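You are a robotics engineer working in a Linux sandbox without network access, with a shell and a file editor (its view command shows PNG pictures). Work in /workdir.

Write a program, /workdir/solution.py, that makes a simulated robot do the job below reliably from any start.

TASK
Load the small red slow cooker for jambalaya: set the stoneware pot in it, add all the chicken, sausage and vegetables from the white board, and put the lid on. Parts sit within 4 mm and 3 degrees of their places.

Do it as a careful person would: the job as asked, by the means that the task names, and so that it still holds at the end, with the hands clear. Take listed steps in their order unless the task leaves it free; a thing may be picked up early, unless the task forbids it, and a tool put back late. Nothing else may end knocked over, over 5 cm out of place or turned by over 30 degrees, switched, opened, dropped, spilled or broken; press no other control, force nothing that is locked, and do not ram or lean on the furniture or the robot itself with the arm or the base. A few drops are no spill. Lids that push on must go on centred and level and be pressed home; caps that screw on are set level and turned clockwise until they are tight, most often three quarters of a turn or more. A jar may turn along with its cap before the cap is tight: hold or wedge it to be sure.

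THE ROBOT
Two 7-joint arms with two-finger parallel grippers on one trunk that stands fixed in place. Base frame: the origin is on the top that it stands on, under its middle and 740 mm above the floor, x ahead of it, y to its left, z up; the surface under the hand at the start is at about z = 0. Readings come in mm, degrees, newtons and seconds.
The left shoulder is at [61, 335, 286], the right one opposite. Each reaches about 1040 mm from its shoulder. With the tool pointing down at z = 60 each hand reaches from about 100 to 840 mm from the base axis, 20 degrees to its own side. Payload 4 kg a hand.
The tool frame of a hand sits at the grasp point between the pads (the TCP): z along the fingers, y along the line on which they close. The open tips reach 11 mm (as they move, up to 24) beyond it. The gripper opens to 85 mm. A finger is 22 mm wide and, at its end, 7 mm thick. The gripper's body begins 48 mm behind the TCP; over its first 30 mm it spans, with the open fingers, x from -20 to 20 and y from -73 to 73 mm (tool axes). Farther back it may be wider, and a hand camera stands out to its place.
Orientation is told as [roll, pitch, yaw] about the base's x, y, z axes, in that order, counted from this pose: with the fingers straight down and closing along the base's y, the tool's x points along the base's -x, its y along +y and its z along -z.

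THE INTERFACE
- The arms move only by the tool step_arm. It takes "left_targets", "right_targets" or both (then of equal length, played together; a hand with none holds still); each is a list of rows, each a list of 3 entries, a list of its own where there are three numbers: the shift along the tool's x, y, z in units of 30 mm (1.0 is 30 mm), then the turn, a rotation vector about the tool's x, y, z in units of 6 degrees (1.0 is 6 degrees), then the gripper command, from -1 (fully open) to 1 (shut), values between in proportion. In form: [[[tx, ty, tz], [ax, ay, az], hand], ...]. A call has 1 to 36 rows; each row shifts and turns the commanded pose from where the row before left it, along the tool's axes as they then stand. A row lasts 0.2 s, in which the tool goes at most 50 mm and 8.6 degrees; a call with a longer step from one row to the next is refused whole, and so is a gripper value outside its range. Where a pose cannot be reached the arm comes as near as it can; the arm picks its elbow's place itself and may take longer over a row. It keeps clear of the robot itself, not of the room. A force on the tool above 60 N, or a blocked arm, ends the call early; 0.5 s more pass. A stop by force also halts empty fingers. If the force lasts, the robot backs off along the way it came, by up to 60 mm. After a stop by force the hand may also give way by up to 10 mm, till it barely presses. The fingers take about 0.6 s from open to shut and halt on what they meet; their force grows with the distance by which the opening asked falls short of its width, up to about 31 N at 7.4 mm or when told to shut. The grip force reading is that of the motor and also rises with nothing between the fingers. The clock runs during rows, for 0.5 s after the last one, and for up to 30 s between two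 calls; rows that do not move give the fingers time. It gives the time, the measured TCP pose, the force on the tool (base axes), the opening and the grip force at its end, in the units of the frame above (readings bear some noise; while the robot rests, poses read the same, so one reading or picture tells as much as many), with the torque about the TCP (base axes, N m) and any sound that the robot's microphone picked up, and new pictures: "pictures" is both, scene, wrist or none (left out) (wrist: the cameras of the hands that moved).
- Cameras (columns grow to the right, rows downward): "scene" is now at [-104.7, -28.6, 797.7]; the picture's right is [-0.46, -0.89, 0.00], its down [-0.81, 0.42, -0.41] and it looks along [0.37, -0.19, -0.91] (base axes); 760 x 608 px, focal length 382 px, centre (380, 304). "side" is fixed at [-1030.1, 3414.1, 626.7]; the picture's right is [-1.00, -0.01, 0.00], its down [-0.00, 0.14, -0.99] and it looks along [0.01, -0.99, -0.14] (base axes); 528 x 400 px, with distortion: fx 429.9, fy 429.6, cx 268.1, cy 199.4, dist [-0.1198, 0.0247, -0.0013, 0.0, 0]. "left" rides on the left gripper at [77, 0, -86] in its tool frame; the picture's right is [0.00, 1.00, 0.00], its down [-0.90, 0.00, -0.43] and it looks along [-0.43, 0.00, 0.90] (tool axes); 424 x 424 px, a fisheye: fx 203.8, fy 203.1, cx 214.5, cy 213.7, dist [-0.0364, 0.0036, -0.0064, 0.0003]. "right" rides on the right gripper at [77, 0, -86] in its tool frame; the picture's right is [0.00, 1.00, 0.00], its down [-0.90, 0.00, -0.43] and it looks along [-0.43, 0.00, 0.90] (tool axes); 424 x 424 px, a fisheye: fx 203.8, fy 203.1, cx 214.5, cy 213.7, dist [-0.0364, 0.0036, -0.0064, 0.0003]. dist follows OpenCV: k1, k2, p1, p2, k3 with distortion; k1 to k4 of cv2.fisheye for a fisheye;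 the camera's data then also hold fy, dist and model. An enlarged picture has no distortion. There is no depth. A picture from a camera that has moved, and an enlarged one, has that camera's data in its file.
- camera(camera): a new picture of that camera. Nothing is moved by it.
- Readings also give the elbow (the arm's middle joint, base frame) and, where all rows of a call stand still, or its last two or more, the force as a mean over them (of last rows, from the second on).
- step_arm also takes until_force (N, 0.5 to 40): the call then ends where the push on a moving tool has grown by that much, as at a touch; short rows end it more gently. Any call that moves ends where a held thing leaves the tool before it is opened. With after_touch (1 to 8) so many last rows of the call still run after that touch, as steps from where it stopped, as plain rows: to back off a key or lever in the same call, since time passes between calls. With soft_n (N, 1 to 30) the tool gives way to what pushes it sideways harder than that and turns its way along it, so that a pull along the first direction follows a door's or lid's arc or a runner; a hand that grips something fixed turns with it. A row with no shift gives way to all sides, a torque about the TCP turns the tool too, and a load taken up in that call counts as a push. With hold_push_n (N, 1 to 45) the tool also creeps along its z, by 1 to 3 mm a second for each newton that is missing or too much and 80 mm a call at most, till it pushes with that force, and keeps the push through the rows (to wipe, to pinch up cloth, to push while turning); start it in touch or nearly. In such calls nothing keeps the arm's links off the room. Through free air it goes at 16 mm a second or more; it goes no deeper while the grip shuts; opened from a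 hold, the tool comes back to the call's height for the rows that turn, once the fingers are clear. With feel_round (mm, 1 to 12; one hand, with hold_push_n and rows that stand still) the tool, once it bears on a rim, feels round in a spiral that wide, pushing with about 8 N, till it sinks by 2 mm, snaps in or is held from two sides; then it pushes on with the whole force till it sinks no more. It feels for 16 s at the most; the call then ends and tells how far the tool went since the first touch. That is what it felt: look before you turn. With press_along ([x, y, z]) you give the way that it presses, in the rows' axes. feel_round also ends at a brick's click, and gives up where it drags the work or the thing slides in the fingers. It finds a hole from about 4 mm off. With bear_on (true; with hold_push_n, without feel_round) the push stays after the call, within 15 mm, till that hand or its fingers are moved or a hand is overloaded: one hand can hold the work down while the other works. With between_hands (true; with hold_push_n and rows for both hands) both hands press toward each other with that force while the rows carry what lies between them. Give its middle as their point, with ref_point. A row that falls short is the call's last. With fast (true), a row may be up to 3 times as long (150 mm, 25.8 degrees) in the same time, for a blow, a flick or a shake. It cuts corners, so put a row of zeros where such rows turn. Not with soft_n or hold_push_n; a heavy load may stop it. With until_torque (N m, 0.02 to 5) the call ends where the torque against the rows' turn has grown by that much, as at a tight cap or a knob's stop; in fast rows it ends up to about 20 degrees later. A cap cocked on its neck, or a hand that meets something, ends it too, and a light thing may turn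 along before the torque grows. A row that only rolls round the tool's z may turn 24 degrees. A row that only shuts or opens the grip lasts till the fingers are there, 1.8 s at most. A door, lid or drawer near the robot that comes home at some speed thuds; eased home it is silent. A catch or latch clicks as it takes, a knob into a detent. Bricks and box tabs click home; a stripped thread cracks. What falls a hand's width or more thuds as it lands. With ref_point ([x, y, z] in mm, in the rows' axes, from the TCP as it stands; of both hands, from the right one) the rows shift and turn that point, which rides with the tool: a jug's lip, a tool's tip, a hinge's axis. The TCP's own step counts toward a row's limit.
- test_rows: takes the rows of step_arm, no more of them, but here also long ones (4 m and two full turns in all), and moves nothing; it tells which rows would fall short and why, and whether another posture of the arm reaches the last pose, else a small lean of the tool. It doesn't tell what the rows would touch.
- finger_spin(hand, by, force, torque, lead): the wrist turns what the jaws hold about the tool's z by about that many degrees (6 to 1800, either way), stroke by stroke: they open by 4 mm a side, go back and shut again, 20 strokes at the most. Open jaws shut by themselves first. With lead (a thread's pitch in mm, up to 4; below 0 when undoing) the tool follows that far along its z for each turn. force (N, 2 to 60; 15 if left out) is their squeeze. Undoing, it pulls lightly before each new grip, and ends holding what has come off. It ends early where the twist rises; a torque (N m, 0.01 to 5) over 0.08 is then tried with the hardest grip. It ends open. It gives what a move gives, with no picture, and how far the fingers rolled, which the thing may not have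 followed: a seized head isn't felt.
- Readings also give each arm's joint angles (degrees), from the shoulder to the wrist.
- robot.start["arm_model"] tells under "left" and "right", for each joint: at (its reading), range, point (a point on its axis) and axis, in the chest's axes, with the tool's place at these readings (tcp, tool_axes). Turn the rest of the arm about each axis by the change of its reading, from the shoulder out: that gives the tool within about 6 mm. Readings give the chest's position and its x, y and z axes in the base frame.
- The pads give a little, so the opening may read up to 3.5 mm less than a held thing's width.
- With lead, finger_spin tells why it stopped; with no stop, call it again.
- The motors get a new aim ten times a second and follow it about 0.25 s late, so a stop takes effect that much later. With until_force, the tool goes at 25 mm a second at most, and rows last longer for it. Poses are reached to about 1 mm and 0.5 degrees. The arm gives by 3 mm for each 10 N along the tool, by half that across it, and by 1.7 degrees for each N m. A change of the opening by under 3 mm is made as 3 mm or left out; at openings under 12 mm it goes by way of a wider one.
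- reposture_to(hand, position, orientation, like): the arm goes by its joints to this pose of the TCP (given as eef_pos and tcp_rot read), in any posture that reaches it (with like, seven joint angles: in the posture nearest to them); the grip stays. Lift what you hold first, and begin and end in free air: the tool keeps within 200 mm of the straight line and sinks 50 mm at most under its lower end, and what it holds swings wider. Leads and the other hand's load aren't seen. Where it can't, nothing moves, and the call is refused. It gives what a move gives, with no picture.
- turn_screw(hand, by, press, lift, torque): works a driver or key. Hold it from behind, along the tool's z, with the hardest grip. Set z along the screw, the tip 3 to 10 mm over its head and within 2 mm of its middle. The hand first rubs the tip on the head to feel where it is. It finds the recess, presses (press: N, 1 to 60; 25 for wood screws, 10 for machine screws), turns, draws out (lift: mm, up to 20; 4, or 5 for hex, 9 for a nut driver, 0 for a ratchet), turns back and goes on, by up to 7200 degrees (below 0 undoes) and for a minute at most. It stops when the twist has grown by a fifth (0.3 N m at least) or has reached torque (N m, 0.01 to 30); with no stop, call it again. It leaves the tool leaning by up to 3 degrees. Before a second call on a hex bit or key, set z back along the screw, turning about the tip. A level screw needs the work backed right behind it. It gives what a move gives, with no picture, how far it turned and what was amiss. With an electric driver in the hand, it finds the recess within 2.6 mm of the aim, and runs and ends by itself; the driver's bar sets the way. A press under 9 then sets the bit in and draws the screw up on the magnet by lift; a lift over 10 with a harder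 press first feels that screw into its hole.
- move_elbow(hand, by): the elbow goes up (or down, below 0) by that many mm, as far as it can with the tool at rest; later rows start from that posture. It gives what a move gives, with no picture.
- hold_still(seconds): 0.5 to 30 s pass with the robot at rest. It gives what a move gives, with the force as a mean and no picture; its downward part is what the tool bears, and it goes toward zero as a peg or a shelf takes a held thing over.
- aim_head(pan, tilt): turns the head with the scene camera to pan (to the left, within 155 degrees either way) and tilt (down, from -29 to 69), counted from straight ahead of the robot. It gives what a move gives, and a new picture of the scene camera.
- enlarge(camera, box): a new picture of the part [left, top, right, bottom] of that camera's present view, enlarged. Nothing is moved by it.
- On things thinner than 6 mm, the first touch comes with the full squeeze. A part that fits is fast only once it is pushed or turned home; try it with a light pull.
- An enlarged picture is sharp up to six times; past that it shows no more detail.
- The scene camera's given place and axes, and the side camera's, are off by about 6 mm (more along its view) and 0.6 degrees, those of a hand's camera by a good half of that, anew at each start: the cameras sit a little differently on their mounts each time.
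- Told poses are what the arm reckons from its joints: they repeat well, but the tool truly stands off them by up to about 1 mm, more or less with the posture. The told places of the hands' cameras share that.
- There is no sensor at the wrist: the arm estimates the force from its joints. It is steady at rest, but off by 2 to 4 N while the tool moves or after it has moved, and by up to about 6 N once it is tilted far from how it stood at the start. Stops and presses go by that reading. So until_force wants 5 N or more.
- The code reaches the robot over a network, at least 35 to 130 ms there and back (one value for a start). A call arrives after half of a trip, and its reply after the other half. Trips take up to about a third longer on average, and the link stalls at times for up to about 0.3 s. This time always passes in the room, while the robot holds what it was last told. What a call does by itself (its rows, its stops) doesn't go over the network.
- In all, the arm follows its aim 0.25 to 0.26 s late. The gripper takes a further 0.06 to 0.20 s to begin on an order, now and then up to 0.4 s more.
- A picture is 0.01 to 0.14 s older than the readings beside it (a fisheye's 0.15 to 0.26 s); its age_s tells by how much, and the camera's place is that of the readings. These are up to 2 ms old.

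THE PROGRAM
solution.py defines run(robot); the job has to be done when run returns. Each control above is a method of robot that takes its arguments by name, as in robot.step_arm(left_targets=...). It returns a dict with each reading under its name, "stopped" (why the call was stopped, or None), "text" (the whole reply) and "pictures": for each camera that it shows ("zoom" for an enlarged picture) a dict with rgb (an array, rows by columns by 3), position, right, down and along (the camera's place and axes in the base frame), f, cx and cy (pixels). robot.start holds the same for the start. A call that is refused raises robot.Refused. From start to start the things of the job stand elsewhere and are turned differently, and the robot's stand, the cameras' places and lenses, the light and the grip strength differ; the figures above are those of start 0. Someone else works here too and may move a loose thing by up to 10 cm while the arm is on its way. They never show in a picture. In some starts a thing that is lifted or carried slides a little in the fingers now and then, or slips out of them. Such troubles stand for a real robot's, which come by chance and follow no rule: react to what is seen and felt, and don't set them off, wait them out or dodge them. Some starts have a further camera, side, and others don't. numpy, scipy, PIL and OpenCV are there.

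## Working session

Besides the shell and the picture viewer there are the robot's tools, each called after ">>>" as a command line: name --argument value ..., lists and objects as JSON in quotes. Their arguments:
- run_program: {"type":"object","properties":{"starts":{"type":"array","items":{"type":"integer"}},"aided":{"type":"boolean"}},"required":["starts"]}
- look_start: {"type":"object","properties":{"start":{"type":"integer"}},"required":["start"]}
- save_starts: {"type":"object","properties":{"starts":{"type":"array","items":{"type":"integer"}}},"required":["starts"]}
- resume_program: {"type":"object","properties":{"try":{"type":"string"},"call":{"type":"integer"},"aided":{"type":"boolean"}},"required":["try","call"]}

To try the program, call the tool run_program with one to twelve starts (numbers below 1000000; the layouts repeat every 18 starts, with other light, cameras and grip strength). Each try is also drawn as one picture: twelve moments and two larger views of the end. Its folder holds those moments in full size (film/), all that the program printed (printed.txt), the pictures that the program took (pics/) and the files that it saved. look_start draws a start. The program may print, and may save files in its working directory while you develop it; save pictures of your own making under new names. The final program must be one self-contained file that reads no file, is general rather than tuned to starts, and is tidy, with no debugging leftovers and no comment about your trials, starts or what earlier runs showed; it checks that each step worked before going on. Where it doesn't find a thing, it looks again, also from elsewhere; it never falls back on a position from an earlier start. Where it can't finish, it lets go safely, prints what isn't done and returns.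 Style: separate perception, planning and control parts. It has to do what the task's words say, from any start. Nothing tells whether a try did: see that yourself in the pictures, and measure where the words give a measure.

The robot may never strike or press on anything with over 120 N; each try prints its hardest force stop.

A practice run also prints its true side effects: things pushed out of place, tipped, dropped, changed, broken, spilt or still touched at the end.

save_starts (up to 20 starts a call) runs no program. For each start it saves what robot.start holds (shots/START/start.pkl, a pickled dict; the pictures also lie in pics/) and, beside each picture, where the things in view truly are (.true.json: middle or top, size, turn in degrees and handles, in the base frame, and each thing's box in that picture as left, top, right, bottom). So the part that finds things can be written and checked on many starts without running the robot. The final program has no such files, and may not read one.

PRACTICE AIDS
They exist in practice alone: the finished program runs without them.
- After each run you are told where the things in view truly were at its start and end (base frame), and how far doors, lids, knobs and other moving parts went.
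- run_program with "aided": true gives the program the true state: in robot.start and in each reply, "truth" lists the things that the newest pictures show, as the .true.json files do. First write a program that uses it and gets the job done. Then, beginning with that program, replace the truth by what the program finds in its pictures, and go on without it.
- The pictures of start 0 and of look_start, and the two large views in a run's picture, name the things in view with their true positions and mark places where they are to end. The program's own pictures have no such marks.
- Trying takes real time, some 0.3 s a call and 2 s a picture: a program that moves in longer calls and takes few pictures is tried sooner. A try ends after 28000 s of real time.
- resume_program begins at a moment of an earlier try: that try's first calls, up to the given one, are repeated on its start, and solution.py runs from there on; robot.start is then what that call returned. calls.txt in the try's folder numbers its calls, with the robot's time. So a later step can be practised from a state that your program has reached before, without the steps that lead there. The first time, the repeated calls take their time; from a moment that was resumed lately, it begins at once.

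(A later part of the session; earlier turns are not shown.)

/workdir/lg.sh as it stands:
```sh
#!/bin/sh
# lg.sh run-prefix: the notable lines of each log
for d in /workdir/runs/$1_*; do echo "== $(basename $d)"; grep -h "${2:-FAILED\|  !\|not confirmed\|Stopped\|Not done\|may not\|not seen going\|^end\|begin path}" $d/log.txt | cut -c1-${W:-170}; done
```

>>> run_program --starts '[72,73,75,76]' --aided true

```text
start 72: the program ran to its end; ended at 291 s after 164 calls; force stops 0; side effects: none; picture: runs/048_start72/film.png
truly, at the start (base frame, mm): small red slow cooker middle [306.0, -190.0, 59.0], turned -90.0 degrees; black stoneware pot middle [286.0, -476.0, 48.0], turned -84.0 degrees; chicken piece middle [333.0, 53.0, 20.0], turned -176.0 degrees; chicken piece middle [307.0, 1.0, 20.0], turned -146.0 degrees; tomato chunk middle [336.0, 107.0, 18.0], turned 9.0 degrees; tomato chunk middle [240.0, 5.0, 18.0], turned 173.0 degrees; celery piece middle [84.0, 42.0, 9.0], turned 159.0 degrees; celery piece middle [49.0, 135.0, 9.0], turned 154.0 degrees; bell pepper piece middle [221.0, 131.0, 17.0], turned 9.0 degrees; onion wedge middle [420.0, 147.0, 10.0], turned 121.0 degrees; sausage piece middle [151.0, 111.0, 17.0], turned 82.0 degrees; sausage piece middle [391.0, 206.0, 12.0], turned -101.0 degrees; sausage piece middle [244.0, 178.0, 20.0], turned -102.0 degrees; small glass lid middle [504.0, -46.0, 26.0], turned -95.0 degrees; shrimp platter leaflet middle [592.0, 285.0, 133.0], turned -90.0 degrees; cooked shrimp middle [399.0, 309.0, 16.0], turned -5.0 degrees
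truly, at the end (base frame, mm): small red slow cooker middle [306.0, -190.0, 59.0], turned -90.0 degrees; black stoneware pot middle [297.0, -191.0, 84.0], turned -89.0 degrees; chicken piece middle [333.0, 53.0, 20.0], turned -176.0 degrees; chicken piece middle [307.0, 1.0, 20.0], turned -146.0 degrees; tomato chunk middle [336.0, 107.0, 18.0], turned 9.0 degrees; tomato chunk middle [240.0, 5.0, 18.0], turned 173.0 degrees; celery piece middle [84.0, 42.0, 9.0], turned 159.0 degrees; celery piece middle [49.0, 135.0, 9.0], turned 154.0 degrees; bell pepper piece middle [221.0, 131.0, 17.0], turned 9.0 degrees; onion wedge middle [420.0, 147.0, 10.0], turned 121.0 degrees; sausage piece middle [151.0, 111.0, 17.0], turned 82.0 degrees; sausage piece middle [391.0, 206.0, 12.0], turned -101.0 degrees; sausage piece middle [244.0, 178.0, 20.0], turned -102.0 degrees; small glass lid middle [297.0, -190.0, 150.0], turned -94.0 degrees; jambalaya leaflet middle [561.0, -405.0, 133.0], turned -86.0 degrees; cooked shrimp middle [219.0, 475.0, 16.0], turned -20.0 degrees
truly, parts that move: small cooker dial turns from 0 (shut) to 180 (open) degrees: 0 at the start, 0 to 0 on the way, 0 at the end

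start 73: the program ran to its end; ended at 288 s after 159 calls; force stops 0; side effects: none; picture: runs/048_start73/film.png
truly, at the start (base frame, mm): small red slow cooker middle [356.0, -140.0, 59.0], turned -90.0 degrees; black stoneware pot middle [320.0, -481.0, 48.0], turned -138.0 degrees; chicken piece middle [358.0, 97.0, 20.0], turned 115.0 degrees; chicken piece middle [262.0, 32.0, 20.0], turned 78.0 degrees; tomato chunk middle [469.0, 212.0, 10.0], turned -81.0 degrees; tomato chunk middle [372.0, 170.0, 18.0], turned -26.0 degrees; celery piece middle [269.0, 108.0, 17.0], turned 108.0 degrees; celery piece middle [315.0, 300.0, 14.0], turned 143.0 degrees; bell pepper piece middle [144.0, 157.0, 9.0], turned -33.0 degrees; onion wedge middle [139.0, 90.0, 10.0], turned -171.0 degrees; sausage piece middle [159.0, 9.0, 12.0], turned 48.0 degrees; sausage piece middle [177.0, -172.0, 12.0], turned 61.0 degrees; sausage piece middle [102.0, 229.0, 12.0], turned -134.0 degrees; small glass lid middle [567.0, 5.0, 26.0], turned -99.0 degrees; shrimp platter leaflet middle [642.0, 335.0, 133.0], turned -90.0 degrees; cooked shrimp middle [449.0, 359.0, 16.0], turned -5.0 degrees
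truly, at the end (base frame, mm): small red slow cooker middle [356.0, -140.0, 59.0], turned -90.0 degrees; black stoneware pot middle [347.0, -142.0, 84.0], turned -89.0 degrees; chicken piece middle [358.0, 97.0, 20.0], turned 115.0 degrees; chicken piece middle [262.0, 32.0, 20.0], turned 78.0 degrees; tomato chunk middle [469.0, 212.0, 10.0], turned -81.0 degrees; tomato chunk middle [372.0, 170.0, 18.0], turned -26.0 degrees; celery piece middle [269.0, 108.0, 17.0], turned 108.0 degrees; celery piece middle [315.0, 300.0, 14.0], turned 143.0 degrees; bell pepper piece middle [144.0, 157.0, 9.0], turned -33.0 degrees; onion wedge middle [139.0, 90.0, 10.0], turned -171.0 degrees; sausage piece middle [159.0, 9.0, 12.0], turned 48.0 degrees; sausage piece middle [177.0, -172.0, 12.0], turned 61.0 degrees; sausage piece middle [102.0, 229.0, 12.0], turned -134.0 degrees; small glass lid middle [348.0, -141.0, 150.0], turned -100.0 degrees; cooked shrimp middle [269.0, 525.0, 16.0], turned -20.0 degrees; cooked shrimp middle [268.0, 442.0, 16.0], turned 20.0 degrees
truly, parts that move: small cooker dial turns from 0 (shut) to 180 (open) degrees: 0 at the start, 0 to 0 on the way, 0 at the end

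start 75: the program ran to its end; ended at 334 s after 180 calls; force stops 0; side effects: none; picture: runs/048_start75/film.png
truly, at the start (base frame, mm): small red slow cooker middle [264.0, -250.0, 59.0], turned -86.0 degrees; black stoneware pot middle [265.0, -552.0, 48.0], turned -100.0 degrees; chicken piece middle [198.0, -63.0, 20.0], turned 152.0 degrees; chicken piece middle [334.0, 127.0, 20.0], turned -157.0 degrees; tomato chunk middle [274.0, 4.0, 18.0], turned 18.0 degrees; tomato chunk middle [423.0, 145.0, 10.0], turned -81.0 degrees; celery piece middle [187.0, 5.0, 17.0], turned 144.0 degrees; celery piece middle [252.0, 197.0, 13.0], turned -108.0 degrees; bell pepper piece middle [433.0, 85.0, 9.0], turned 118.0 degrees; sausage piece middle [108.0, 53.0, 12.0], turned -92.0 degrees; sausage piece middle [343.0, 18.0, 20.0], turned 120.0 degrees; sausage piece middle [317.0, 183.0, 17.0], turned 116.0 degrees; small glass lid middle [509.0, -95.0, 26.0], turned -81.0 degrees; jambalaya leaflet middle [579.0, -447.0, 133.0], turned -85.0 degrees; shrimp platter leaflet middle [592.0, 235.0, 133.0], turned -90.0 degrees; cooked shrimp middle [399.0, 259.0, 16.0], turned -5.0 degrees
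truly, at the end (base frame, mm): small red slow cooker middle [263.0, -250.0, 59.0], turned -87.0 degrees; black stoneware pot middle [257.0, -252.0, 84.0], turned -86.0 degrees; chicken piece middle [198.0, -63.0, 20.0], turned 152.0 degrees; chicken piece middle [334.0, 127.0, 20.0], turned -157.0 degrees; tomato chunk middle [274.0, 4.0, 18.0], turned 18.0 degrees; tomato chunk middle [423.0, 145.0, 10.0], turned -81.0 degrees; celery piece middle [187.0, 5.0, 17.0], turned 144.0 degrees; celery piece middle [252.0, 197.0, 13.0], turned -108.0 degrees; bell pepper piece middle [433.0, 85.0, 9.0], turned 118.0 degrees; onion wedge middle [44.0, -142.0, 10.0], turned 40.0 degrees; sausage piece middle [108.0, 53.0, 12.0], turned -92.0 degrees; sausage piece middle [343.0, 18.0, 20.0], turned 120.0 degrees; sausage piece middle [317.0, 183.0, 17.0], turned 116.0 degrees; small glass lid middle [257.0, -252.0, 150.0], turned -79.0 degrees; cooked shrimp middle [219.0, 425.0, 16.0], turned -20.0 degrees; blue shrimp platter middle [318.0, 630.0, 12.0], turned -90.0 degrees
truly, parts that move: small cooker dial turns from 0 (shut) to 180 (open) degrees: 0 at the start, 0 to 0 on the way, 0 at the end

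start 76: the program ran to its end; ended at 296 s after 169 calls; force stops 0; side effects: none; picture: runs/048_start76/film.png
truly, at the start (base frame, mm): small red slow cooker middle [356.0, -290.0, 59.0], turned -90.0 degrees; black stoneware pot middle [368.0, -611.0, 48.0], turned 26.0 degrees; chicken piece middle [505.0, 79.0, 12.0], turned -125.0 degrees; chicken piece middle [75.0, 91.0, 12.0], turned 89.0 degrees; tomato chunk middle [130.0, 200.0, 10.0], turned 83.0 degrees; tomato chunk middle [105.0, -101.0, 10.0], turned -60.0 degrees; celery piece middle [318.0, 143.0, 9.0], turned 97.0 degrees; celery piece middle [172.0, -258.0, 9.0], turned -1.0 degrees; bell pepper piece middle [178.0, -68.0, 9.0], turned -2.0 degrees; onion wedge middle [372.0, -27.0, 18.0], turned 30.0 degrees; sausage piece middle [294.0, -50.0, 20.0], turned 90.0 degrees; sausage piece middle [412.0, 115.0, 16.0], turned 128.0 degrees; sausage piece middle [294.0, 0.0, 20.0], turned 64.0 degrees; small glass lid middle [548.0, -149.0, 26.0], turned -100.0 degrees; small cooker dial middle [227.0, -290.0, 49.0], turned to 0.0 degrees (shut 0.0, open 180.0); jambalaya leaflet middle [642.0, -490.0, 133.0], turned -90.0 degrees
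truly, at the end (base frame, mm): small red slow cooker middle [356.0, -290.0, 59.0], turned -90.0 degrees; black stoneware pot middle [348.0, -289.0, 84.0], turned 90.0 degrees; chicken piece middle [505.0, 79.0, 12.0], turned -125.0 degrees; chicken piece middle [75.0, 91.0, 12.0], turned 89.0 degrees; tomato chunk middle [130.0, 200.0, 10.0], turned 83.0 degrees; tomato chunk middle [105.0, -101.0, 10.0], turned -60.0 degrees; celery piece middle [318.0, 143.0, 9.0], turned 97.0 degrees; celery piece middle [172.0, -258.0, 9.0], turned -1.0 degrees; bell pepper piece middle [178.0, -68.0, 9.0], turned -2.0 degrees; onion wedge middle [372.0, -27.0, 18.0], turned 30.0 degrees; sausage piece middle [294.0, -50.0, 20.0], turned 90.0 degrees; sausage piece middle [412.0, 115.0, 16.0], turned 128.0 degrees; sausage piece middle [294.0, 0.0, 20.0], turned 64.0 degrees; small glass lid middle [348.0, -289.0, 150.0], turned -96.0 degrees; small cooker dial middle [227.0, -290.0, 49.0], turned to 0.0 degrees (shut 0.0, open 180.0); blue shrimp platter middle [368.0, 580.0, 12.0], turned -90.0 degrees
truly, parts that move: small cooker dial turns from 0 (shut) to 180 (open) degrees: 0 at the start, 0 to 0 on the way, 0 at the end
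```

```bash
cd /workdir && W=200 ./lg.sh 048 "OFF\|^LID\|FAILED\|Stopped\|Not done\|lid on\|passed\|blocked\|knob\|righting\|align\|  !\|  lid" | sed "s/'name': 'small glass lid', //; s/'size': .192.0, 192.0, 51.0., //"
```

```text
== 048_start72
align 1.1 0.5
align 1.1 0.5
  lid [504.  -45.5   0. ] None TRUE small glass lid err [-0.   0.5] z [0.0, 51.0] yaw -95.0 tilt 0
OFF 150
LID [{'centre': [432.0, -96.0, 90.0], 'yaw': -82.0, 'tilt': 51, 'foot_top_z': [-31.0, 212.0], 'handles': [[444.0, -88.0, 101.0]]}]
FAILED put_on the lid has slipped from the fingers
  knob [439.6 -90.6  97.5] 0.61 3
  righting 8.0 5 [443.3 -88.1 114.4] [{'centre': [432.0, -96.0, 90.0], 'yaw': -82.0, 'tilt': 51, 'foot_top_z': [-31.0, 212.0], 'handles': [[444
align 1.2 0.5
  lid [504.3 -45.3   0. ] None TRUE small glass lid err [0.3 0.7] z [0.0, 51.0] yaw -94.0 tilt 0
  lid [ 296.7 -189.8  124. ] None TRUE small glass lid err [-0.3  0.2] z [124.0, 175.0] yaw -94.0 tilt 0
lid on [-0.4  0.8  0.5] 0.98 91.1
align 1.2 0.5
== 048_start73
align 1.5 0.5
align 1.7 0.5
  lid [566.3   4.2   0. ] None TRUE small glass lid err [-0.7 -0.8] z [0.0, 51.0] yaw -99.0 tilt 0
OFF 185
LID [{'centre': [510.0, -39.0, 84.0], 'yaw': -93.0, 'tilt': 45, 'foot_top_z': [-27.0, 196.0], 'handles': [[522.0, -35.0, 97.0]]}]
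FAILED put_on the lid has slipped from the fingers
  knob [518.3 -37.4  95. ] 0.69 3
  righting 7.4 5 [521.2 -35.6 112.1] [{'centre': [510.0, -39.0, 84.0], 'yaw': -93.0, 'tilt': 45, 'foot_top_z': [-27.0, 196.0], 'handles': [[522
align 1.9 0.7
  lid [564.7   7.4   0. ] None TRUE small glass lid err [-0.3 -0.6] z [0.0, 51.0] yaw -100.0 tilt 0
  lid [ 347.1 -142.   124. ] None TRUE small glass lid err [-0.9 -1. ] z [124.0, 175.0] yaw -100.0 tilt 0
lid on [0.4 0.3 0.5] 1.0 91.4
align 1.9 0.7
== 048_start75
align 3.8 -0.7
align 1.5 -0.1
align 1.5 -0.1
  lid [509.5 -95.1   0. ] None TRUE small glass lid err [ 0.5 -0.1] z [0.0, 51.0] yaw -81.0 tilt 0
OFF 115
LID [{'centre': [376.0, -180.0, 96.0], 'yaw': -69.0, 'tilt': 61, 'foot_top_z': [-24.0, 217.0], 'handles': [[389.0, -172.0, 105.0]]}]
FAILED put_on the lid has slipped from the fingers
  knob [ 383.1 -177.1   97.5] 0.72 3
  righting 8.2 5 [ 387.  -174.8  114.4] [{'centre': [376.0, -180.0, 96.0], 'yaw': -69.0, 'tilt': 61, 'foot_top_z': [-24.0, 217.0], 'handles': [
align 1.9 -0.1
  lid [509.6 -97.5   0. ] None TRUE small glass lid err [ 0.6 -1.5] z [0.0, 51.0] yaw -79.0 tilt 0
  lid [ 257.7 -253.3  124. ] None TRUE small glass lid err [ 0.7 -1.3] z [124.0, 175.0] yaw -79.0 tilt 0
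lid on [ 0.2 -0.5  0.5] 1.0 91.3
align 1.9 -0.1
== 048_start76
align 0.9 -3.1
align 0.5 0.5
align 0.5 0.4
  lid [ 547.3 -148.1   -0. ] None TRUE small glass lid err [-0.7  0.9] z [0.0, 51.0] yaw -100.0 tilt 0
OFF 80
FAILED put_on the lid's knob is not gripped
  knob [ 606.6 -134.1   52.5] 0.53 3
align 0.4 0.4
  lid [ 610.9 -131.2    0. ] None TRUE small glass lid err [-1.1  1.8] z [0.0, 51.0] yaw -96.0 tilt 0
  lid [ 347.7 -287.4  124. ] None TRUE small glass lid err [-0.3  1.6] z [124.0, 175.0] yaw -96.0 tilt 0
lid on [0.7 0.5 0.5] 1.0 90.5
align 0.4 0.4
```

```bash
cd /workdir && cat mk.sh && wc -l src/*.py && cat lg.sh
```

```text
#!/bin/sh
# mk.sh dev [extra]: with debug lines; mk.sh: the clean program
cd /workdir
if [ "$1" = dev ]; then shift; cat src/[0-4]_*.py dbg.py "$@" > solution.py; else cat src/[0-4]_*.py | grep -v '#D$' > solution.py; fi
python -c "import solution"
   95 src/0_head.py
  575 src/1_perception.py
  487 src/2_plan.py
  185 src/3_control.py
  562 src/4_task.py
 1904 total
#!/bin/sh
# lg.sh run-prefix: the notable lines of each log
for d in /workdir/runs/$1_*; do echo "== $(basename $d)"; grep -h "${2:-FAILED\|  !\|not confirmed\|Stopped\|Not done\|may not\|not seen going\|^end\|begin path}" $d/log.txt | cut -c1-${W:-170}; done
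```

```bash
cd /workdir && cat src/0_head.py src/1_perception.py
```

```text
"""Loads the small slow cooker: pot in, food in (in the recipe's order), lid on.

Lengths are millimetres and angles degrees, in the robot's base frame.
The file has four parts: perception, planning, control, and the job itself.
"""
import contextlib
import itertools
from dataclasses import dataclass, field

import cv2
import numpy as np
from scipy import ndimage, optimize
from scipy.spatial.transform import Rotation

# What the leaflet puts into the pot, in its order.
RECIPE = {"chicken": 2, "sausage": 3, "onion": 1, "pepper": 1, "celery": 2, "tomato": 2}

# Shapes of the things.
COOKER_R, COOKER_WELL_R, COOKER_TOP = 114.0, 96.0, 118.0
POT_R, POT_INNER_R, POT_BODY_R = 108.0, 84.5, 90.5
POT_TOP, POT_LEDGE, POT_FLANGE, POT_FLOOR = 96.0, 88.0, 82.0, 6.0
POT_LUG_R, POT_TAPER = 127.0, 0.095
POT_SEAT = COOKER_TOP - POT_FLANGE
LID_R, LID_EDGE, LID_DOME, LID_TOP = 96.0, 6.0, 28.0, 51.0
KNOB_R, KNOB_MIDDLE = 14.0, 42.0
BOARD_TOP, FOOD_MIDDLE, FOOD_R = 8.0, 15.0, 16.0
LEAFLET_WIDTH, LEAFLET_TOP, LEAFLET_DEPTH = 420.0, 265.0, 140.0

# The robot.
SIDES = ("left", "right")
TOOL_DOWN = np.diag([-1.0, 1.0, -1.0])
CAMERA_AT = np.array([77.0, 0.0, -86.0])
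FULL_OPENING = 85.0
SAFE_HEIGHT = 195.0
ALL_YAWS = range(0, 360, 30)
UP = np.array([0.0, 0.0, 1.0])


class Failure(Exception):
    """A step could not be done."""


def unit(vector):
    vector = np.asarray(vector, float)
    return vector / np.linalg.norm(vector, axis=-1, keepdims=True)


def heading(angle):
    """Level unit vector(s) at an angle from the x axis."""
    a = np.radians(angle)
    return np.stack([np.cos(a), np.sin(a), np.zeros_like(a)], -1)


def bearing(vector):
    return np.degrees(np.arctan2(vector[1], vector[0]))


def wrap(angle, period=360.0):
    return (angle + period / 2) % period - period / 2


def turn(axis, angle):
    return Rotation.from_rotvec(unit(axis) * angle, degrees=True).as_matrix()


def at_height(place, z):
    return np.array([place[0], place[1], z], float)


def level_distance(a, b):
    return float(np.hypot(a[0] - b[0], a[1] - b[1]))


@dataclass
class Pose:
    p: np.ndarray
    R: np.ndarray

    def shifted(self, by):
        return Pose(self.p + by, self.R)

    def turned(self, about, rotation):
        return Pose(about + rotation @ (self.p - about), rotation @ self.R)

    def gap(self, other):
        """Distance and angle to another pose."""
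        angle = Rotation.from_matrix(other.R @ self.R.T).magnitude()
        return np.linalg.norm(other.p - self.p), np.degrees(angle)

    def toward(self, other, share):
        spin = Rotation.from_matrix(other.R @ self.R.T).as_rotvec()
        return Pose(self.p + share * (other.p - self.p),
                    Rotation.from_rotvec(share * spin).as_matrix() @ self.R)


# ---------------------------------------------------------------------------
# Perception
# ---------------------------------------------------------------------------

# Colours are told as (light, pink, cool): log ratios, counted from the table's wood.
COLOUR_AXES = np.array([[1 / 3, 1 / 3, 1 / 3], [0.86, -1.37, 0.51], [-0.51, -0.35, 0.86]], np.float32)
LIGHT, PINK, COOL = range(3)
NEUTRAL = 0.33  # how cool grey, white and black things are


class Camera:
    """What is learnt about a hand camera: how it sits on its mount, and its colour cast."""

    def __init__(self):
        self.mount, self.wood = np.zeros(6), None

    def balance(self, colours):
        """The colour of the wood among these pixels: the peak that has a neutral peak beside it."""
        colours = colours[colours[:, LIGHT] > 3]
        if self.wood is None:
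            edges = np.arange(-1, 1, 0.01)
            counts = ndimage.gaussian_filter(np.histogram2d(*colours[:, 1:].T, bins=(edges, edges))[0], (2, 4))
            paired = counts * np.roll(counts, -round(NEUTRAL / 0.01), 1)
            self.wood = np.r_[4.2, edges[list(np.unravel_index(paired.argmax(), paired.shape))]]
        wood = self.wood
        for _ in range(3):
            near = np.linalg.norm(colours[:, 1:] - wood[1:], axis=1) < 0.1
            if near.mean() > 0.05:
                wood = np.median(colours[near], 0)
        return wood


class View:
    """A picture of a hand camera, and where it was taken from."""

    # Beyond this angle the lens shows nothing; from this slope on, the gripper may be in the way.
    FIELD, GRIPPER_SLOPE = 1.03, 0.12

    def __init__(self, picture, camera):
        self.camera = camera
        self.told = Pose(np.array(picture["position"], float), Rotation.from_matrix(
            np.stack([picture["right"], picture["down"], picture["along"]], 1)).as_matrix())
        self.focal = np.array([picture["f"], picture["fy"]])
        self.middle, self.dist = np.array([picture["cx"], picture["cy"]]), np.array(picture["dist"])
        rgb = cv2.GaussianBlur(np.asarray(picture["rgb"], np.float32), (0, 0), 0.7)
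        colours = np.log(rgb + 3) @ COLOUR_AXES.T
        self.colours = (colours - camera.balance(colours[::3, ::3].reshape(-1, 3))).astype(np.float32)

    def pose(self, mount=None):
        mount = self.camera.mount if mount is None else mount
        twist = Rotation.from_rotvec(mount[3:], degrees=True).as_matrix()
        return Pose(self.told.p + self.told.R @ mount[:3], self.told.R @ twist)

    @property
    def eye(self):
        return self.pose().p

    def sights(self, points):
        """Directions to the points, in the camera's axes."""
        pose = self.pose()
        return unit((points - pose.p) @ pose.R)

    def sample(self, points, whole=False):
        """Colours seen toward an array (rows, columns, 3) of points; NaN where there is no clear view."""
        sight = self.sights(points)
        angle = np.arccos(np.clip(sight[..., 2:], -1, 1))
        bent = angle * (1 + sum(k * angle ** (2 * i + 2) for i, k in enumerate(self.dist)))
        pixels = (self.middle + self.focal * bent * sight[..., :2] / np.maximum(np.sin(angle), 1e-9)).astype(np.float32)
        colours = cv2.remap(self.colours, pixels[..., 0], pixels[..., 1], cv2.INTER_LINEAR)
        colours[(angle[..., 0] > self.FIELD) | (not whole) & (sight[..., 1] > self.GRIPPER_SLOPE)] = np.nan
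        return colours

    def on_level(self, sights, z, mount=None):
        """Where the sights meet a level plane."""
        pose = self.pose(mount)
        rays = sights @ pose.R.T
        return pose.p + rays * ((z - pose.p[2]) / rays[..., 2:])


class Grid:
    """Square cells on a level plane; rows run along x and columns along y."""

    def __init__(self, low, high, step):
        self.step = step
        self.xs, self.ys = (np.arange(a, b + step / 2, step) for a, b in zip(low, high))
        self.shape = len(self.xs), len(self.ys)

    @classmethod
    def around(cls, centre, reach, step):
        return cls(np.array(centre[:2]) - reach, np.array(centre[:2]) + reach, step)

    def points(self, z):
        return np.stack([*np.meshgrid(self.xs, self.ys, indexing="ij"), np.full(self.shape, float(z))], -1)

    def place(self, row, column, z):
        return np.array([self.xs[0] + row * self.step, self.ys[0] + column * self.step, z])

    def ring(self, inner, outer):
        """Kernel of the cells between two radii."""
        n = int(outer / self.step)
        r = np.hypot(*np.mgrid[-n:n + 1, -n:n + 1]) * self.step
        return ((r >= inner) & (r <= outer)).astype(np.float32)


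TABLE = Grid((-100, -1250), (950, 900), 5.0)


def is_wood(colours):
    light, pink, cool = np.moveaxis(colours, -1, 0)
    return (np.abs(pink) < 0.1) & (np.abs(cool) < 0.14) & (light > -0.9)


def is_white(colours):
    light, pink, cool = np.moveaxis(colours, -1, 0)
    return (np.abs(pink) < 0.12) & (np.abs(cool - NEUTRAL) < 0.17) & (light > -0.8)


def is_black(colours):
    light, _, cool = np.moveaxis(colours, -1, 0)
    return (light < -1.3) | (light < -0.45) & (np.abs(cool - NEUTRAL) < 0.2)


def is_glass(colours):
    light, pink, cool = np.moveaxis(colours, -1, 0)
    return (np.abs(pink) < 0.1) & (np.abs(cool - 0.16) < 0.12) & (light > -0.9)


def is_blue(colours):
    light, pink, cool = np.moveaxis(colours, -1, 0)
    return (cool > 0.48) & (pink < 0) & (light > -1)


def warmth(colours):
    """Zero on all neutral things, light or dark, so that blurred edges of wood keep their place."""
    return np.exp(colours[..., LIGHT]) * (NEUTRAL - colours[..., COOL])


def brightness(colours):
    return np.exp(colours[..., LIGHT])


def backdrop(colours):
    """Higher on wood and on white things than on black ones, even where those shine."""
    return warmth(colours) / NEUTRAL + 0.6 * brightness(colours)


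def mean_over(values, seen, kernel):
    """Mean of the values over the seen cells under a kernel, and the share of it that is seen."""
    def total(a):
        return cv2.filter2D(a.astype(np.float32), -1, kernel / kernel.sum(), borderType=cv2.BORDER_CONSTANT)
    share = total(seen)
    return total(np.where(seen, values, 0)) / np.maximum(share, 1e-3), share


def peaks(score, least, apart):
    """Rows and columns of the local maxima, best first."""
    rows, columns = np.nonzero((score > least) & (score == ndimage.maximum_filter(score, apart)))
    order = np.argsort(-score[rows, columns])
    return list(zip(rows[order], columns[order]))


@dataclass
class Rim:
    """The edge of a round thing: its inside passes the test, and the signal rises outside it."""
    radius: float
    z: float
    test: callable
    signal: callable


@dataclass
class Tabs:
    """A pair of black handles, by where their sides show best."""
    radii: tuple
    z: float
    width: float


COOKER_RIM, COOKER_HANDLES = Rim(114.0, 116.5, is_white, warmth), Tabs((119.0, 129.0), 75.0, 58.0)
POT_RIM, POT_LUGS = Rim(107.4, 92.5, is_black, backdrop), Tabs((113.0, 123.0), 96.0, 50.0)
LID_RIM, LID_BAND = Rim(97.0, 3.0, is_glass, warmth), Rim(91.2, 5.0, is_black, brightness)


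@dataclass
class Vessel:
    """A round thing: the middle of its foot, and the direction of its handles."""
    centre: np.ndarray
    yaw: float = None


@dataclass
class Circle:
    """A level circle as traced in one view."""
    view: View
    centre: np.ndarray
    radius: float
    sights: np.ndarray
    share: float


def fit_circle(points, centre, radius, stiffness):
    """Robust circle through level points; its radius is drawn toward the given one."""
    guess = np.r_[centre[:2], radius]
    for scale in (6, 4, 3, 2, 1.5, 1.5, 1.5):
        offsets = points[:, :2] - guess[:2]
        misfit = np.linalg.norm(offsets, axis=1) - guess[2]
        weights = 1 / (1 + (misfit / scale) ** 2) ** 2
        J = np.c_[unit(offsets), np.ones(len(points))]
        guess = guess + np.linalg.solve(J.T @ (J * weights[:, None]) + np.diag([0.01, 0.01, stiffness]),
                                        J.T @ (weights * misfit) + [0, 0, stiffness * (radius - guess[2])])
    return at_height(guess, centre[2]), guess[2], np.abs(misfit)


def trace_circle(view, rim, foot, reach=16.0):
    """Follows the rim of a thing that stands near this place; None if too little of it shows."""
    spokes, centre, size = heading(np.arange(0, 360, 2.0)), foot + rim.z * UP, rim.radius
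    pixel = np.linalg.norm(centre - view.eye) / view.focal[0]
    for span in (reach, max(5.0, 3 * pixel), max(4.0, 2.5 * pixel)):
        radii = size + np.arange(-span - 6, span + 6.1, 0.25)
        profiles = rim.signal(view.sample(centre + spokes[:, None] * radii[:, None]))
        rises = ndimage.gaussian_filter(profiles, (0.5, 2.5 * pixel), order=(0, 1), mode=("wrap", "nearest"))[:, 24:-24]
        seen = np.isfinite(rises).all(1)
        if seen.sum() < 30:
            return None
        rises = rises[seen]
        strong = rises.max(1) > 0.35 * np.percentile(rises.max(1), 70)
        points = (centre + spokes[seen] * radii[24:-24][rises.argmax(1), None])[strong]
        if len(points) < 20:
            return None
        centre, size, misfit = fit_circle(points, centre, rim.radius, stiffness=3.0)
    good = misfit < max(1.0, 0.7 * pixel)
    return Circle(view, centre, size, view.sights(points[good]), good.mean() * len(points) / len(spokes))


def find_circle(view, rim, base=0.0, near=None, within=140.0):
    """The rim of a thing that stands at this height, or None."""
    grid = TABLE if near is None else Grid.around(near, within + rim.radius + 30, 4.0)
    colours = view.sample(grid.points(base + rim.z))
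    seen = np.isfinite(colours[..., 0])
    inside, share = mean_over(rim.test(colours), seen, grid.ring(0.6 * rim.radius, rim.radius - 2))
    outside, _ = mean_over(is_wood(colours), seen, grid.ring(rim.radius + 3, rim.radius + 16))
    score = inside * (inside + outside) * np.clip(share / 0.6, 0, 1)
    circles = [trace_circle(view, rim, grid.place(*peak, base)) for peak in peaks(score, 0.6, 15)[:4]]
    circles = [c for c in circles if c and c.share > 0.25 and abs(c.radius - rim.radius) < 0.045 * rim.radius]
    return max(circles, key=lambda c: c.share, default=None)


def agreed_vessel(circles, rim):
    """The thing whose rim most of these circles show, or None."""
    circles = [c for c in circles if c]
    groups = [[b for b in circles if np.linalg.norm(a.centre - b.centre) < 20] for a in circles]
    best = max(groups, key=lambda group: sum(c.share ** 2 for c in group), default=[])
    if sum(c.share for c in best) < 0.45:
        return None
    weights = [c.share ** 2 / np.sum((c.view.eye - c.centre) ** 2) for c in best]
    return Vessel(np.average([c.centre for c in best], 0, weights) - rim.z * UP)


def stands_there(view, rim, vessel):
    """Whether a view, even a slanting or partly blocked one, shows the rim where it is thought to be."""
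    circle = trace_circle(view, rim, vessel.centre)
    print('  stands',circle and (round(circle.share,2),circle.centre-vessel.centre,round(circle.radius,1)))  #D
    return bool(circle) and circle.share > 0.15 and level_distance(circle.centre, vessel.centre) < 7


def find_walls(views):
    """How far the table is seen to reach, ahead and to the right. Stray patches of its colour are outvoted."""
    votes = np.sum([ndimage.binary_opening(is_wood(view.sample(TABLE.points(0), whole=True)), iterations=2)
                    for view in views], 0)
    votes[TABLE.xs < 60] = 0
    rows, columns = votes.sum(1), votes.sum(0)
    return TABLE.xs[rows >= 0.05 * rows.max()].max(), TABLE.ys[columns >= 0.05 * columns.max()].min()


def calibrate(camera, circles, rim, foot):
    """Finds how the camera sits on its mount from its views of one rim.

    Gives the place of the rim's foot as it then comes out, or None if the views don't agree.
    """
    z, radius = foot[2] + rim.z, rim.radius

    def misfits(x):
        return [np.linalg.norm(c.view.on_level(c.sights, z, x[:6])[:, :2] - x[6:], axis=1) - radius for c in circles]

    def residuals(x):
        return np.concatenate([m * np.sqrt(2 / len(m)) / 0.6 for m in misfits(x)]
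                              + [x[:3] / [2.5, 2.5, 5.0], x[3:6] / 0.35])

    x = optimize.least_squares(residuals, np.r_[np.zeros(6), foot[:2]]).x
< truncated 92 characters >)),2) for m in misfits(x)])  #D
    if max(np.sqrt(np.mean(m ** 2)) for m in misfits(x)) > 1.5:
        return None
    camera.mount = x[:6]
    return at_height(x[6:], foot[2])


def centre_camera(camera, first, second):
    """Shifts the camera on its mount so that two sightings of one piece, taken from opposite sides, agree."""
    axes, apart = (first.view.told.R - second.view.told.R)[:2], (second.centre - first.centre)[:2]
    camera.mount[:3] += np.linalg.lstsq(axes, apart, rcond=None)[0]
    print('  centred',camera.mount)  #D


def rough_yaw(views, foot, rim, tabs):
    """Direction of a pair of tabs, which look black from wherever the rim leaves them in sight."""
    angles, radius = np.arange(0, 360, 2.0), tabs.radii[1] - 3
    points = foot + tabs.z * UP + radius * heading(angles)
    black, seen = np.zeros(len(angles)), np.zeros(len(angles))
    for view in views:
        colours = view.sample(points[None])[0]
        passing = points + (view.eye - points) * (rim.z - tabs.z) / (view.eye[2] - points[0, 2])
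        clear = np.isfinite(colours[:, 0]) & (np.linalg.norm((passing - foot)[:, :2], axis=1) > rim.radius + 3)
        weight = clear / np.sum((view.eye - points) ** 2, 1) ** 2
        black += weight * ((colours[:, LIGHT] < -1) | (colours[:, LIGHT] < 0.1) & (colours[:, COOL] > 0.17))
        seen += weight
    share = np.where(seen > 0, black / np.maximum(seen, 1e-30), 0.4)
    steps = round(np.degrees(tabs.width / radius) / 2)
    score = ndimage.uniform_filter1d(share, steps, mode="wrap")
    score -= 0.3 * (np.roll(score, steps) + np.roll(score, -steps))
    return angles[(score + np.roll(score, len(angles) // 2)).argmax()]


def trace_tab(view, foot, yaw, tabs):
    """Direction of a tab from the middle of its vessel, by its two sides; None if they don't show."""
    offsets = np.arange(-tabs.width / 2 - 24, tabs.width / 2 + 24, 0.25)
    points = (foot + tabs.z * UP + np.linspace(*tabs.radii, 12)[:, None, None] * heading(yaw)
              + offsets[:, None] * heading(yaw + 90))
    rises = ndimage.gaussian_filter1d(backdrop(view.sample(points)).mean(0), 5, order=1, mode="nearest")
    if not np.isfinite(rises).all():
        return None
    first, second = np.meshgrid(np.arange(len(offsets)), np.arange(len(offsets)), indexing="ij")
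    fits = np.abs(offsets[second] - offsets[first] - tabs.width) < 5
    strength = np.where(fits, np.sqrt(np.maximum(-rises[first], 0) * np.maximum(rises[second], 0)), 0)
    if strength.max() < 0.006:
        return None
    sides = offsets[list(np.unravel_index(strength.argmax(), strength.shape))]
    return yaw + np.degrees(np.arctan2(sides.mean(), np.mean(tabs.radii)))


def find_yaw(views, foot, rim, tabs):
    """Direction of a pair of tabs, each traced from the nearest view; None if they don't show or disagree."""
    rough, found = rough_yaw(views, foot, rim, tabs), []
    for yaw in (rough, rough + 180):
        view = min(views, key=lambda v: level_distance(v.eye, foot + tabs.radii[0] * heading(yaw)))
        traced = trace_tab(view, foot, yaw, tabs)
        found += [] if traced is None else [traced - yaw]
    print('  yaw',rough,np.array(found))  #D
    return rough + np.mean(found) if found and np.ptp(found) < 3 else None


def find_pot(view, near):
    """The pot, from a view above it; None if it isn't at the height of the given place."""
    circle = find_circle(view, POT_RIM, near[2], near)
    print('  pot circle',circle and (round(circle.share,2),circle.centre,round(circle.radius,1)))  #D
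    if circle is None or circle.share < 0.35:
        return None
    foot = at_height(circle.centre, near[2])
    return Vessel(foot, find_yaw([view], foot, POT_RIM, POT_LUGS))


def find_leaflets(views, back_wall):
    """Front edges (right end, left end) of the leaflets that stand before the back wall."""
    maps = np.array([view.sample(TABLE.points(0)) for view in views])
    seen = np.isfinite(maps[..., 0]).sum(0)
    wood = is_wood(maps).any(0)
    evidence = is_white(maps).sum(0) / np.maximum(seen, 1) * ~wood
    x, y = np.mgrid[-20:21, -56:57] * TABLE.step
    scores, yaws = [], np.arange(-20, 21, 2.0)
    for yaw in yaws:
        behind, aside = (x * d[0] + y * d[1] for d in (heading(yaw), heading(yaw + 90)))
        face, front = (0 < behind) & (behind < 20), (-20 < behind) & (behind < 0)
        span, beyond = np.abs(aside) < LEAFLET_WIDTH / 2, np.abs(np.abs(aside) - LEAFLET_WIDTH / 2 - 15) < 15
        white, share = mean_over(evidence, seen > 0, face * span * 1.0)
        scores.append((white * mean_over(wood, seen > 0, front * span * 1.0)[0]
                       - 0.1 * mean_over(evidence, seen > 0, face * beyond * 1.0)[0]) * (share > 0.5))
    scores = np.array(scores) * (np.abs(TABLE.xs - back_wall + 230) < 120)[:, None]
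    edges = []
    for row, column in peaks(scores.max(0), 0.3, 81):
        half = LEAFLET_WIDTH / 2 * heading(yaws[scores[:, row, column].argmax()] + 90)
        edges.append((TABLE.place(row, column, 0) - half, TABLE.place(row, column, 0) + half))
    return edges


def find_lid(view, near=None):
    """The rim of the glass lid, if that lies on the table with its black knob in the middle; or None."""
    circle = find_circle(view, LID_RIM, near=near)
    if circle is None:
        return None
    knob = view.sample(Grid.around(circle.centre, 5, 2.5).points(LID_TOP - 3))
    return circle if is_black(knob).mean() > 0.6 else None


def find_knob(views, pot, near):
    """The middle of the lid's knob beside the pot, at whatever height: a black spot amid glass in all the views."""
    grid = Grid.around(near, 130, 2.5)
    points = np.array([grid.points(z) for z in np.arange(30, 125, 2.5)])
    scores = 1.0 * (np.linalg.norm((points - pot.centre)[..., :2], axis=3) > POT_LUG_R + 10)
    for view in views:
        colours = view.sample(grid.points(near[2]))
        seen = np.isfinite(colours[..., 0])
        spot, share = mean_over(is_black(colours), seen, grid.ring(0, KNOB_R + 4))
        around, _ = mean_over(is_wood(colours) | is_glass(colours), seen, grid.ring(KNOB_R + 10, KNOB_R + 18))
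        cells = (view.on_level(view.sights(points), near[2]) - grid.place(0, 0, 0))[..., :2] / grid.step
        scores *= ndimage.map_coordinates(spot * share * np.minimum(around / 0.6, 1), np.moveaxis(cells, 3, 0), order=1)
    print('  knob',points.reshape(-1, 3)[scores.argmax()],round(scores.max()**(1/max(1,len(views))),2),len(views))  #D
    return points.reshape(-1, 3)[scores.argmax()] if len(views) > 1 and scores.max() > 0.4 ** len(views) else None


@dataclass(eq=False)
class Piece:
    """A piece of food as seen in one view, with its outline as offsets from its middle."""
    kind: str
    centre: np.ndarray
    outline: np.ndarray
    view: View

    @property
    def slant(self):
        """How far from straight down it was seen, in degrees."""
        return np.degrees(np.arctan2(level_distance(self.view.eye, self.centre), self.view.eye[2] - self.centre[2]))


# Kinds of food by their pink and cool; a sausage shows its cut face or its skin.
FOOD_TINTS = {(0.22, 0.10): "chicken", (0.37, -0.06): "sausage", (0.46, -0.37): "sausage", (-0.03, 0.20): "onion",
              (-0.82, 0.03): "pepper", (-0.55, -0.27): "celery", (0.70, -0.35): "tomato"}


def kind_of(tint):
    return FOOD_TINTS[min(FOOD_TINTS, key=lambda known: np.linalg.norm(tint - known))]


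def red_in_fingers(view, tool):
    """Whether something red shows between the finger tips of the hand at this pose."""
    y, z = np.meshgrid(np.linspace(-7, 7, 8), np.linspace(12, 28, 9))
    colours = view.sample(tool.p + y[..., None] * tool.R[:, 1] + z[..., None] * tool.R[:, 2], whole=True)
    print('   red',np.mean(colours[..., PINK] > 0.35))  #D
    return np.mean(colours[..., PINK] > 0.35) > 0.3


def food_masks(colours, step):
    """Cells of red, of green and of pale food. Pale food lies between the wood and the board around it."""
    light, pink, cool = np.moveaxis(colours, -1, 0)
    seen, plain = np.isfinite(light), np.abs(pink + 0.015) < 0.075
    window = np.ones((2 * int(45 / step) + 1,) * 2, np.float32)
    level, share = mean_over(cool, seen & plain & (np.abs(cool) < 0.12), window)
    wood = np.where(share > 0.04, level, 0)
    white = seen & plain & (np.abs(cool - wood - NEUTRAL) < 0.09) & (light > -0.5)
    level, share = mean_over(cool - wood, white, window)
    board = np.where(share > 0.15, level, NEUTRAL + 0.03)
    pale = plain & (cool - wood > 0.105) & (cool - wood < board - 0.05) & (light > -0.6)
    return (pink > 0.115) & (light > -1.7), (pink < -0.25) & (cool < 0.3) & (light > -1.7), pale


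def pieces_on_table(view, grid, cooker):
    points = grid.points(FOOD_MIDDLE)
    beyond = view.on_level(view.sights(points), 0)
    outside = np.linalg.norm((np.array([points, beyond]) - cooker.centre)[..., :2], axis=3).min(0) > COOKER_R + 1
    return find_pieces(view, grid, FOOD_MIDDLE, outside)


def pieces_on_rim(view, pot, on_table):
    """The pieces on the pot's rim and lugs, from a view above its middle that may also show those on the table."""
    grid, z = Grid.around(pot.centre, POT_LUG_R + 60, 1.25), pot.centre[2] + POT_TOP + FOOD_MIDDLE
    outside = np.linalg.norm((grid.points(z) - pot.centre)[..., :2], axis=2) > POT_INNER_R - 5
    behind = [view.on_level(view.sights(piece.centre), z) for piece in on_table]
    return [piece for piece in find_pieces(view, grid, z, outside)
            if level_distance(piece.centre, pot.centre) < POT_LUG_R + 8
            and all(level_distance(piece.centre, place) > 12 for place in behind)]


def find_pieces(view, grid, z, allowed):
    """The pieces of food at this height in the allowed cells; what lies on the blue tray is not meant."""
    smooth = cv2.GaussianBlur(view.sample(grid.points(z)), (0, 0), 1.2 / grid.step)
    masks, seen = [mask & allowed for mask in food_masks(smooth, grid.step)], np.isfinite(smooth[..., 0])
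    blue = is_blue(smooth)
    tray = ndimage.binary_fill_holes(blue) | (mean_over(blue, seen & ~masks[0], grid.ring(28, 40))[0] > 0.55)
    cut_off = ndimage.binary_dilation(~seen, border_value=True, iterations=2)
    pieces = []
    for mask, pale in zip(masks, (False, False, True)):
        mask = cv2.morphologyEx(mask.astype(np.uint8), cv2.MORPH_OPEN, grid.ring(0, 5.5).astype(np.uint8))
        depth = cv2.distanceTransform(mask, cv2.DIST_L2, 5) * grid.step
        labels = ndimage.label(mask)[0]
        for label, box in enumerate(ndimage.find_objects(labels), 1):
            cells = np.argwhere(labels[box] == label) + [box[0].start, box[1].start]
            if not 260 < len(cells) * grid.step ** 2 < (1300 if pale else 3200) or cut_off[tuple(cells.T)].any():
                continue
            for part in split_blob(cells, depth[tuple(cells.T)], grid.step):
                middle = part.mean(0)
                centre, offsets = grid.place(*middle, z), (part - middle) * grid.step
                radii = np.linalg.norm(offsets, axis=1)
                if radii.max() > 32 or tray[tuple(middle.round().astype(int))]:
                    continue
                tint = np.median(smooth[tuple(part[radii < 10].T)], 0)[1:]
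                if pale and not stands_out(view, centre, tint):
                    continue
                pieces.append(Piece(kind_of(tint), centre, cv2.convexHull(offsets.astype(np.float32))[:, 0], view))
    return pieces


def stands_out(view, centre, tint):
    """Whether a pale patch is a thing of its own: greener than what is around it, and unlike most of that."""
    around = view.sample(centre + np.linspace(22, 27, 4)[:, None, None] * heading(np.arange(0, 360, 6.0)))
    around = around[np.isfinite(around[..., 0])]
    return tint[0] - np.median(around[:, PINK]) < -0.016 and np.mean(np.abs(around[:, COOL] - tint[1]) > 0.06) > 0.75


def split_blob(cells, depths, step):
    """Shares a blob's cells among the pieces that touch in it."""
    seeds, free = [], depths > 7
    while free.any():
        seeds.append(cells[free][depths[free].argmax()])
        free &= np.linalg.norm(cells - seeds[-1], axis=1) * step > 23
    if not seeds:
        return []
    nearest = np.linalg.norm(cells[:, None] - np.array(seeds), axis=2).argmin(1)
    return [cells[nearest == i] for i in range(len(seeds))]


def read_ground(view, points):
    """Shares of these points that are raised (board or tray), and that other food takes up."""
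    colours = view.sample(points)
    return 1 - is_wood(colours).mean(), np.mean((colours[..., PINK] > 0.13) | (colours[..., PINK] < -0.3))


def find_contents(view, pot):
    """Places on the pot's floor that food takes up."""
    points = Grid.around(pot.centre, POT_INNER_R, 4.0).points(pot.centre[2] + POT_FLOOR + FOOD_MIDDLE)
    colours = view.sample(points)
    taken = (np.linalg.norm((points - pot.centre)[..., :2], axis=2) < POT_INNER_R - 8) & (colours[..., LIGHT] > -1.5)
    taken &= (np.abs(colours[..., PINK]) > 0.16) | (colours[..., LIGHT] > -0.3)
    return points[ndimage.binary_opening(taken, np.ones((3, 3)))]


@dataclass
class Scene:
    """What is known of the room and of the things in it."""
    walls: tuple
    leaflets: list = field(default_factory=list)
    cooker: Vessel = None
    pot: Vessel = None
    lid: Vessel = None
    food: list = field(default_factory=list)

    @property
    def pot_is_in(self):
        return bool(self.pot) and self.pot.centre[2] > POT_SEAT / 2

    def place_pot(self, pot):
        """Lists the pot. If it is in the cooker and far from where that was, they have moved together."""
        self.pot = pot
        if self.pot_is_in and not (self.cooker and level_distance(pot.centre, self.cooker.centre) < 12):
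            self.cooker = Vessel(at_height(pot.centre, 0))

    def find_vessels(self, views):
        """Lists the cooker, the pot and the lid from overviews; of what hasn't moved, the closer measure is kept."""
        def newer(known, found):
            return known if not found or known and np.linalg.norm(known.centre - found.centre) < 12 else found

        pots = [find_circle(view, POT_RIM, z) for view in views for z in (0, POT_SEAT)]
        self.place_pot(newer(self.pot, agreed_vessel(pots, POT_RIM)))
        if not self.pot_is_in:
            self.cooker = newer(self.cooker, agreed_vessel([find_circle(v, COOKER_RIM) for v in views], COOKER_RIM))
        self.lid = newer(self.lid, agreed_vessel([find_lid(view) for view in views], LID_RIM))

    def floor_at(self, place):
        """How far the lid, if it lies there, keeps the fingers off the table."""
        share = (level_distance(place, self.lid.centre) - 12) / LID_R if self.lid else 1
        return LID_DOME - (LID_DOME - LID_EDGE) * share ** 2 if share < 1 else 0

    def note(self, pieces):
        """Lists pieces of food in place of their earlier sightings."""
        for piece in pieces:
            self.food = [p for p in self.food if level_distance(p.centre, piece.centre) > 20] + [piece]
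```

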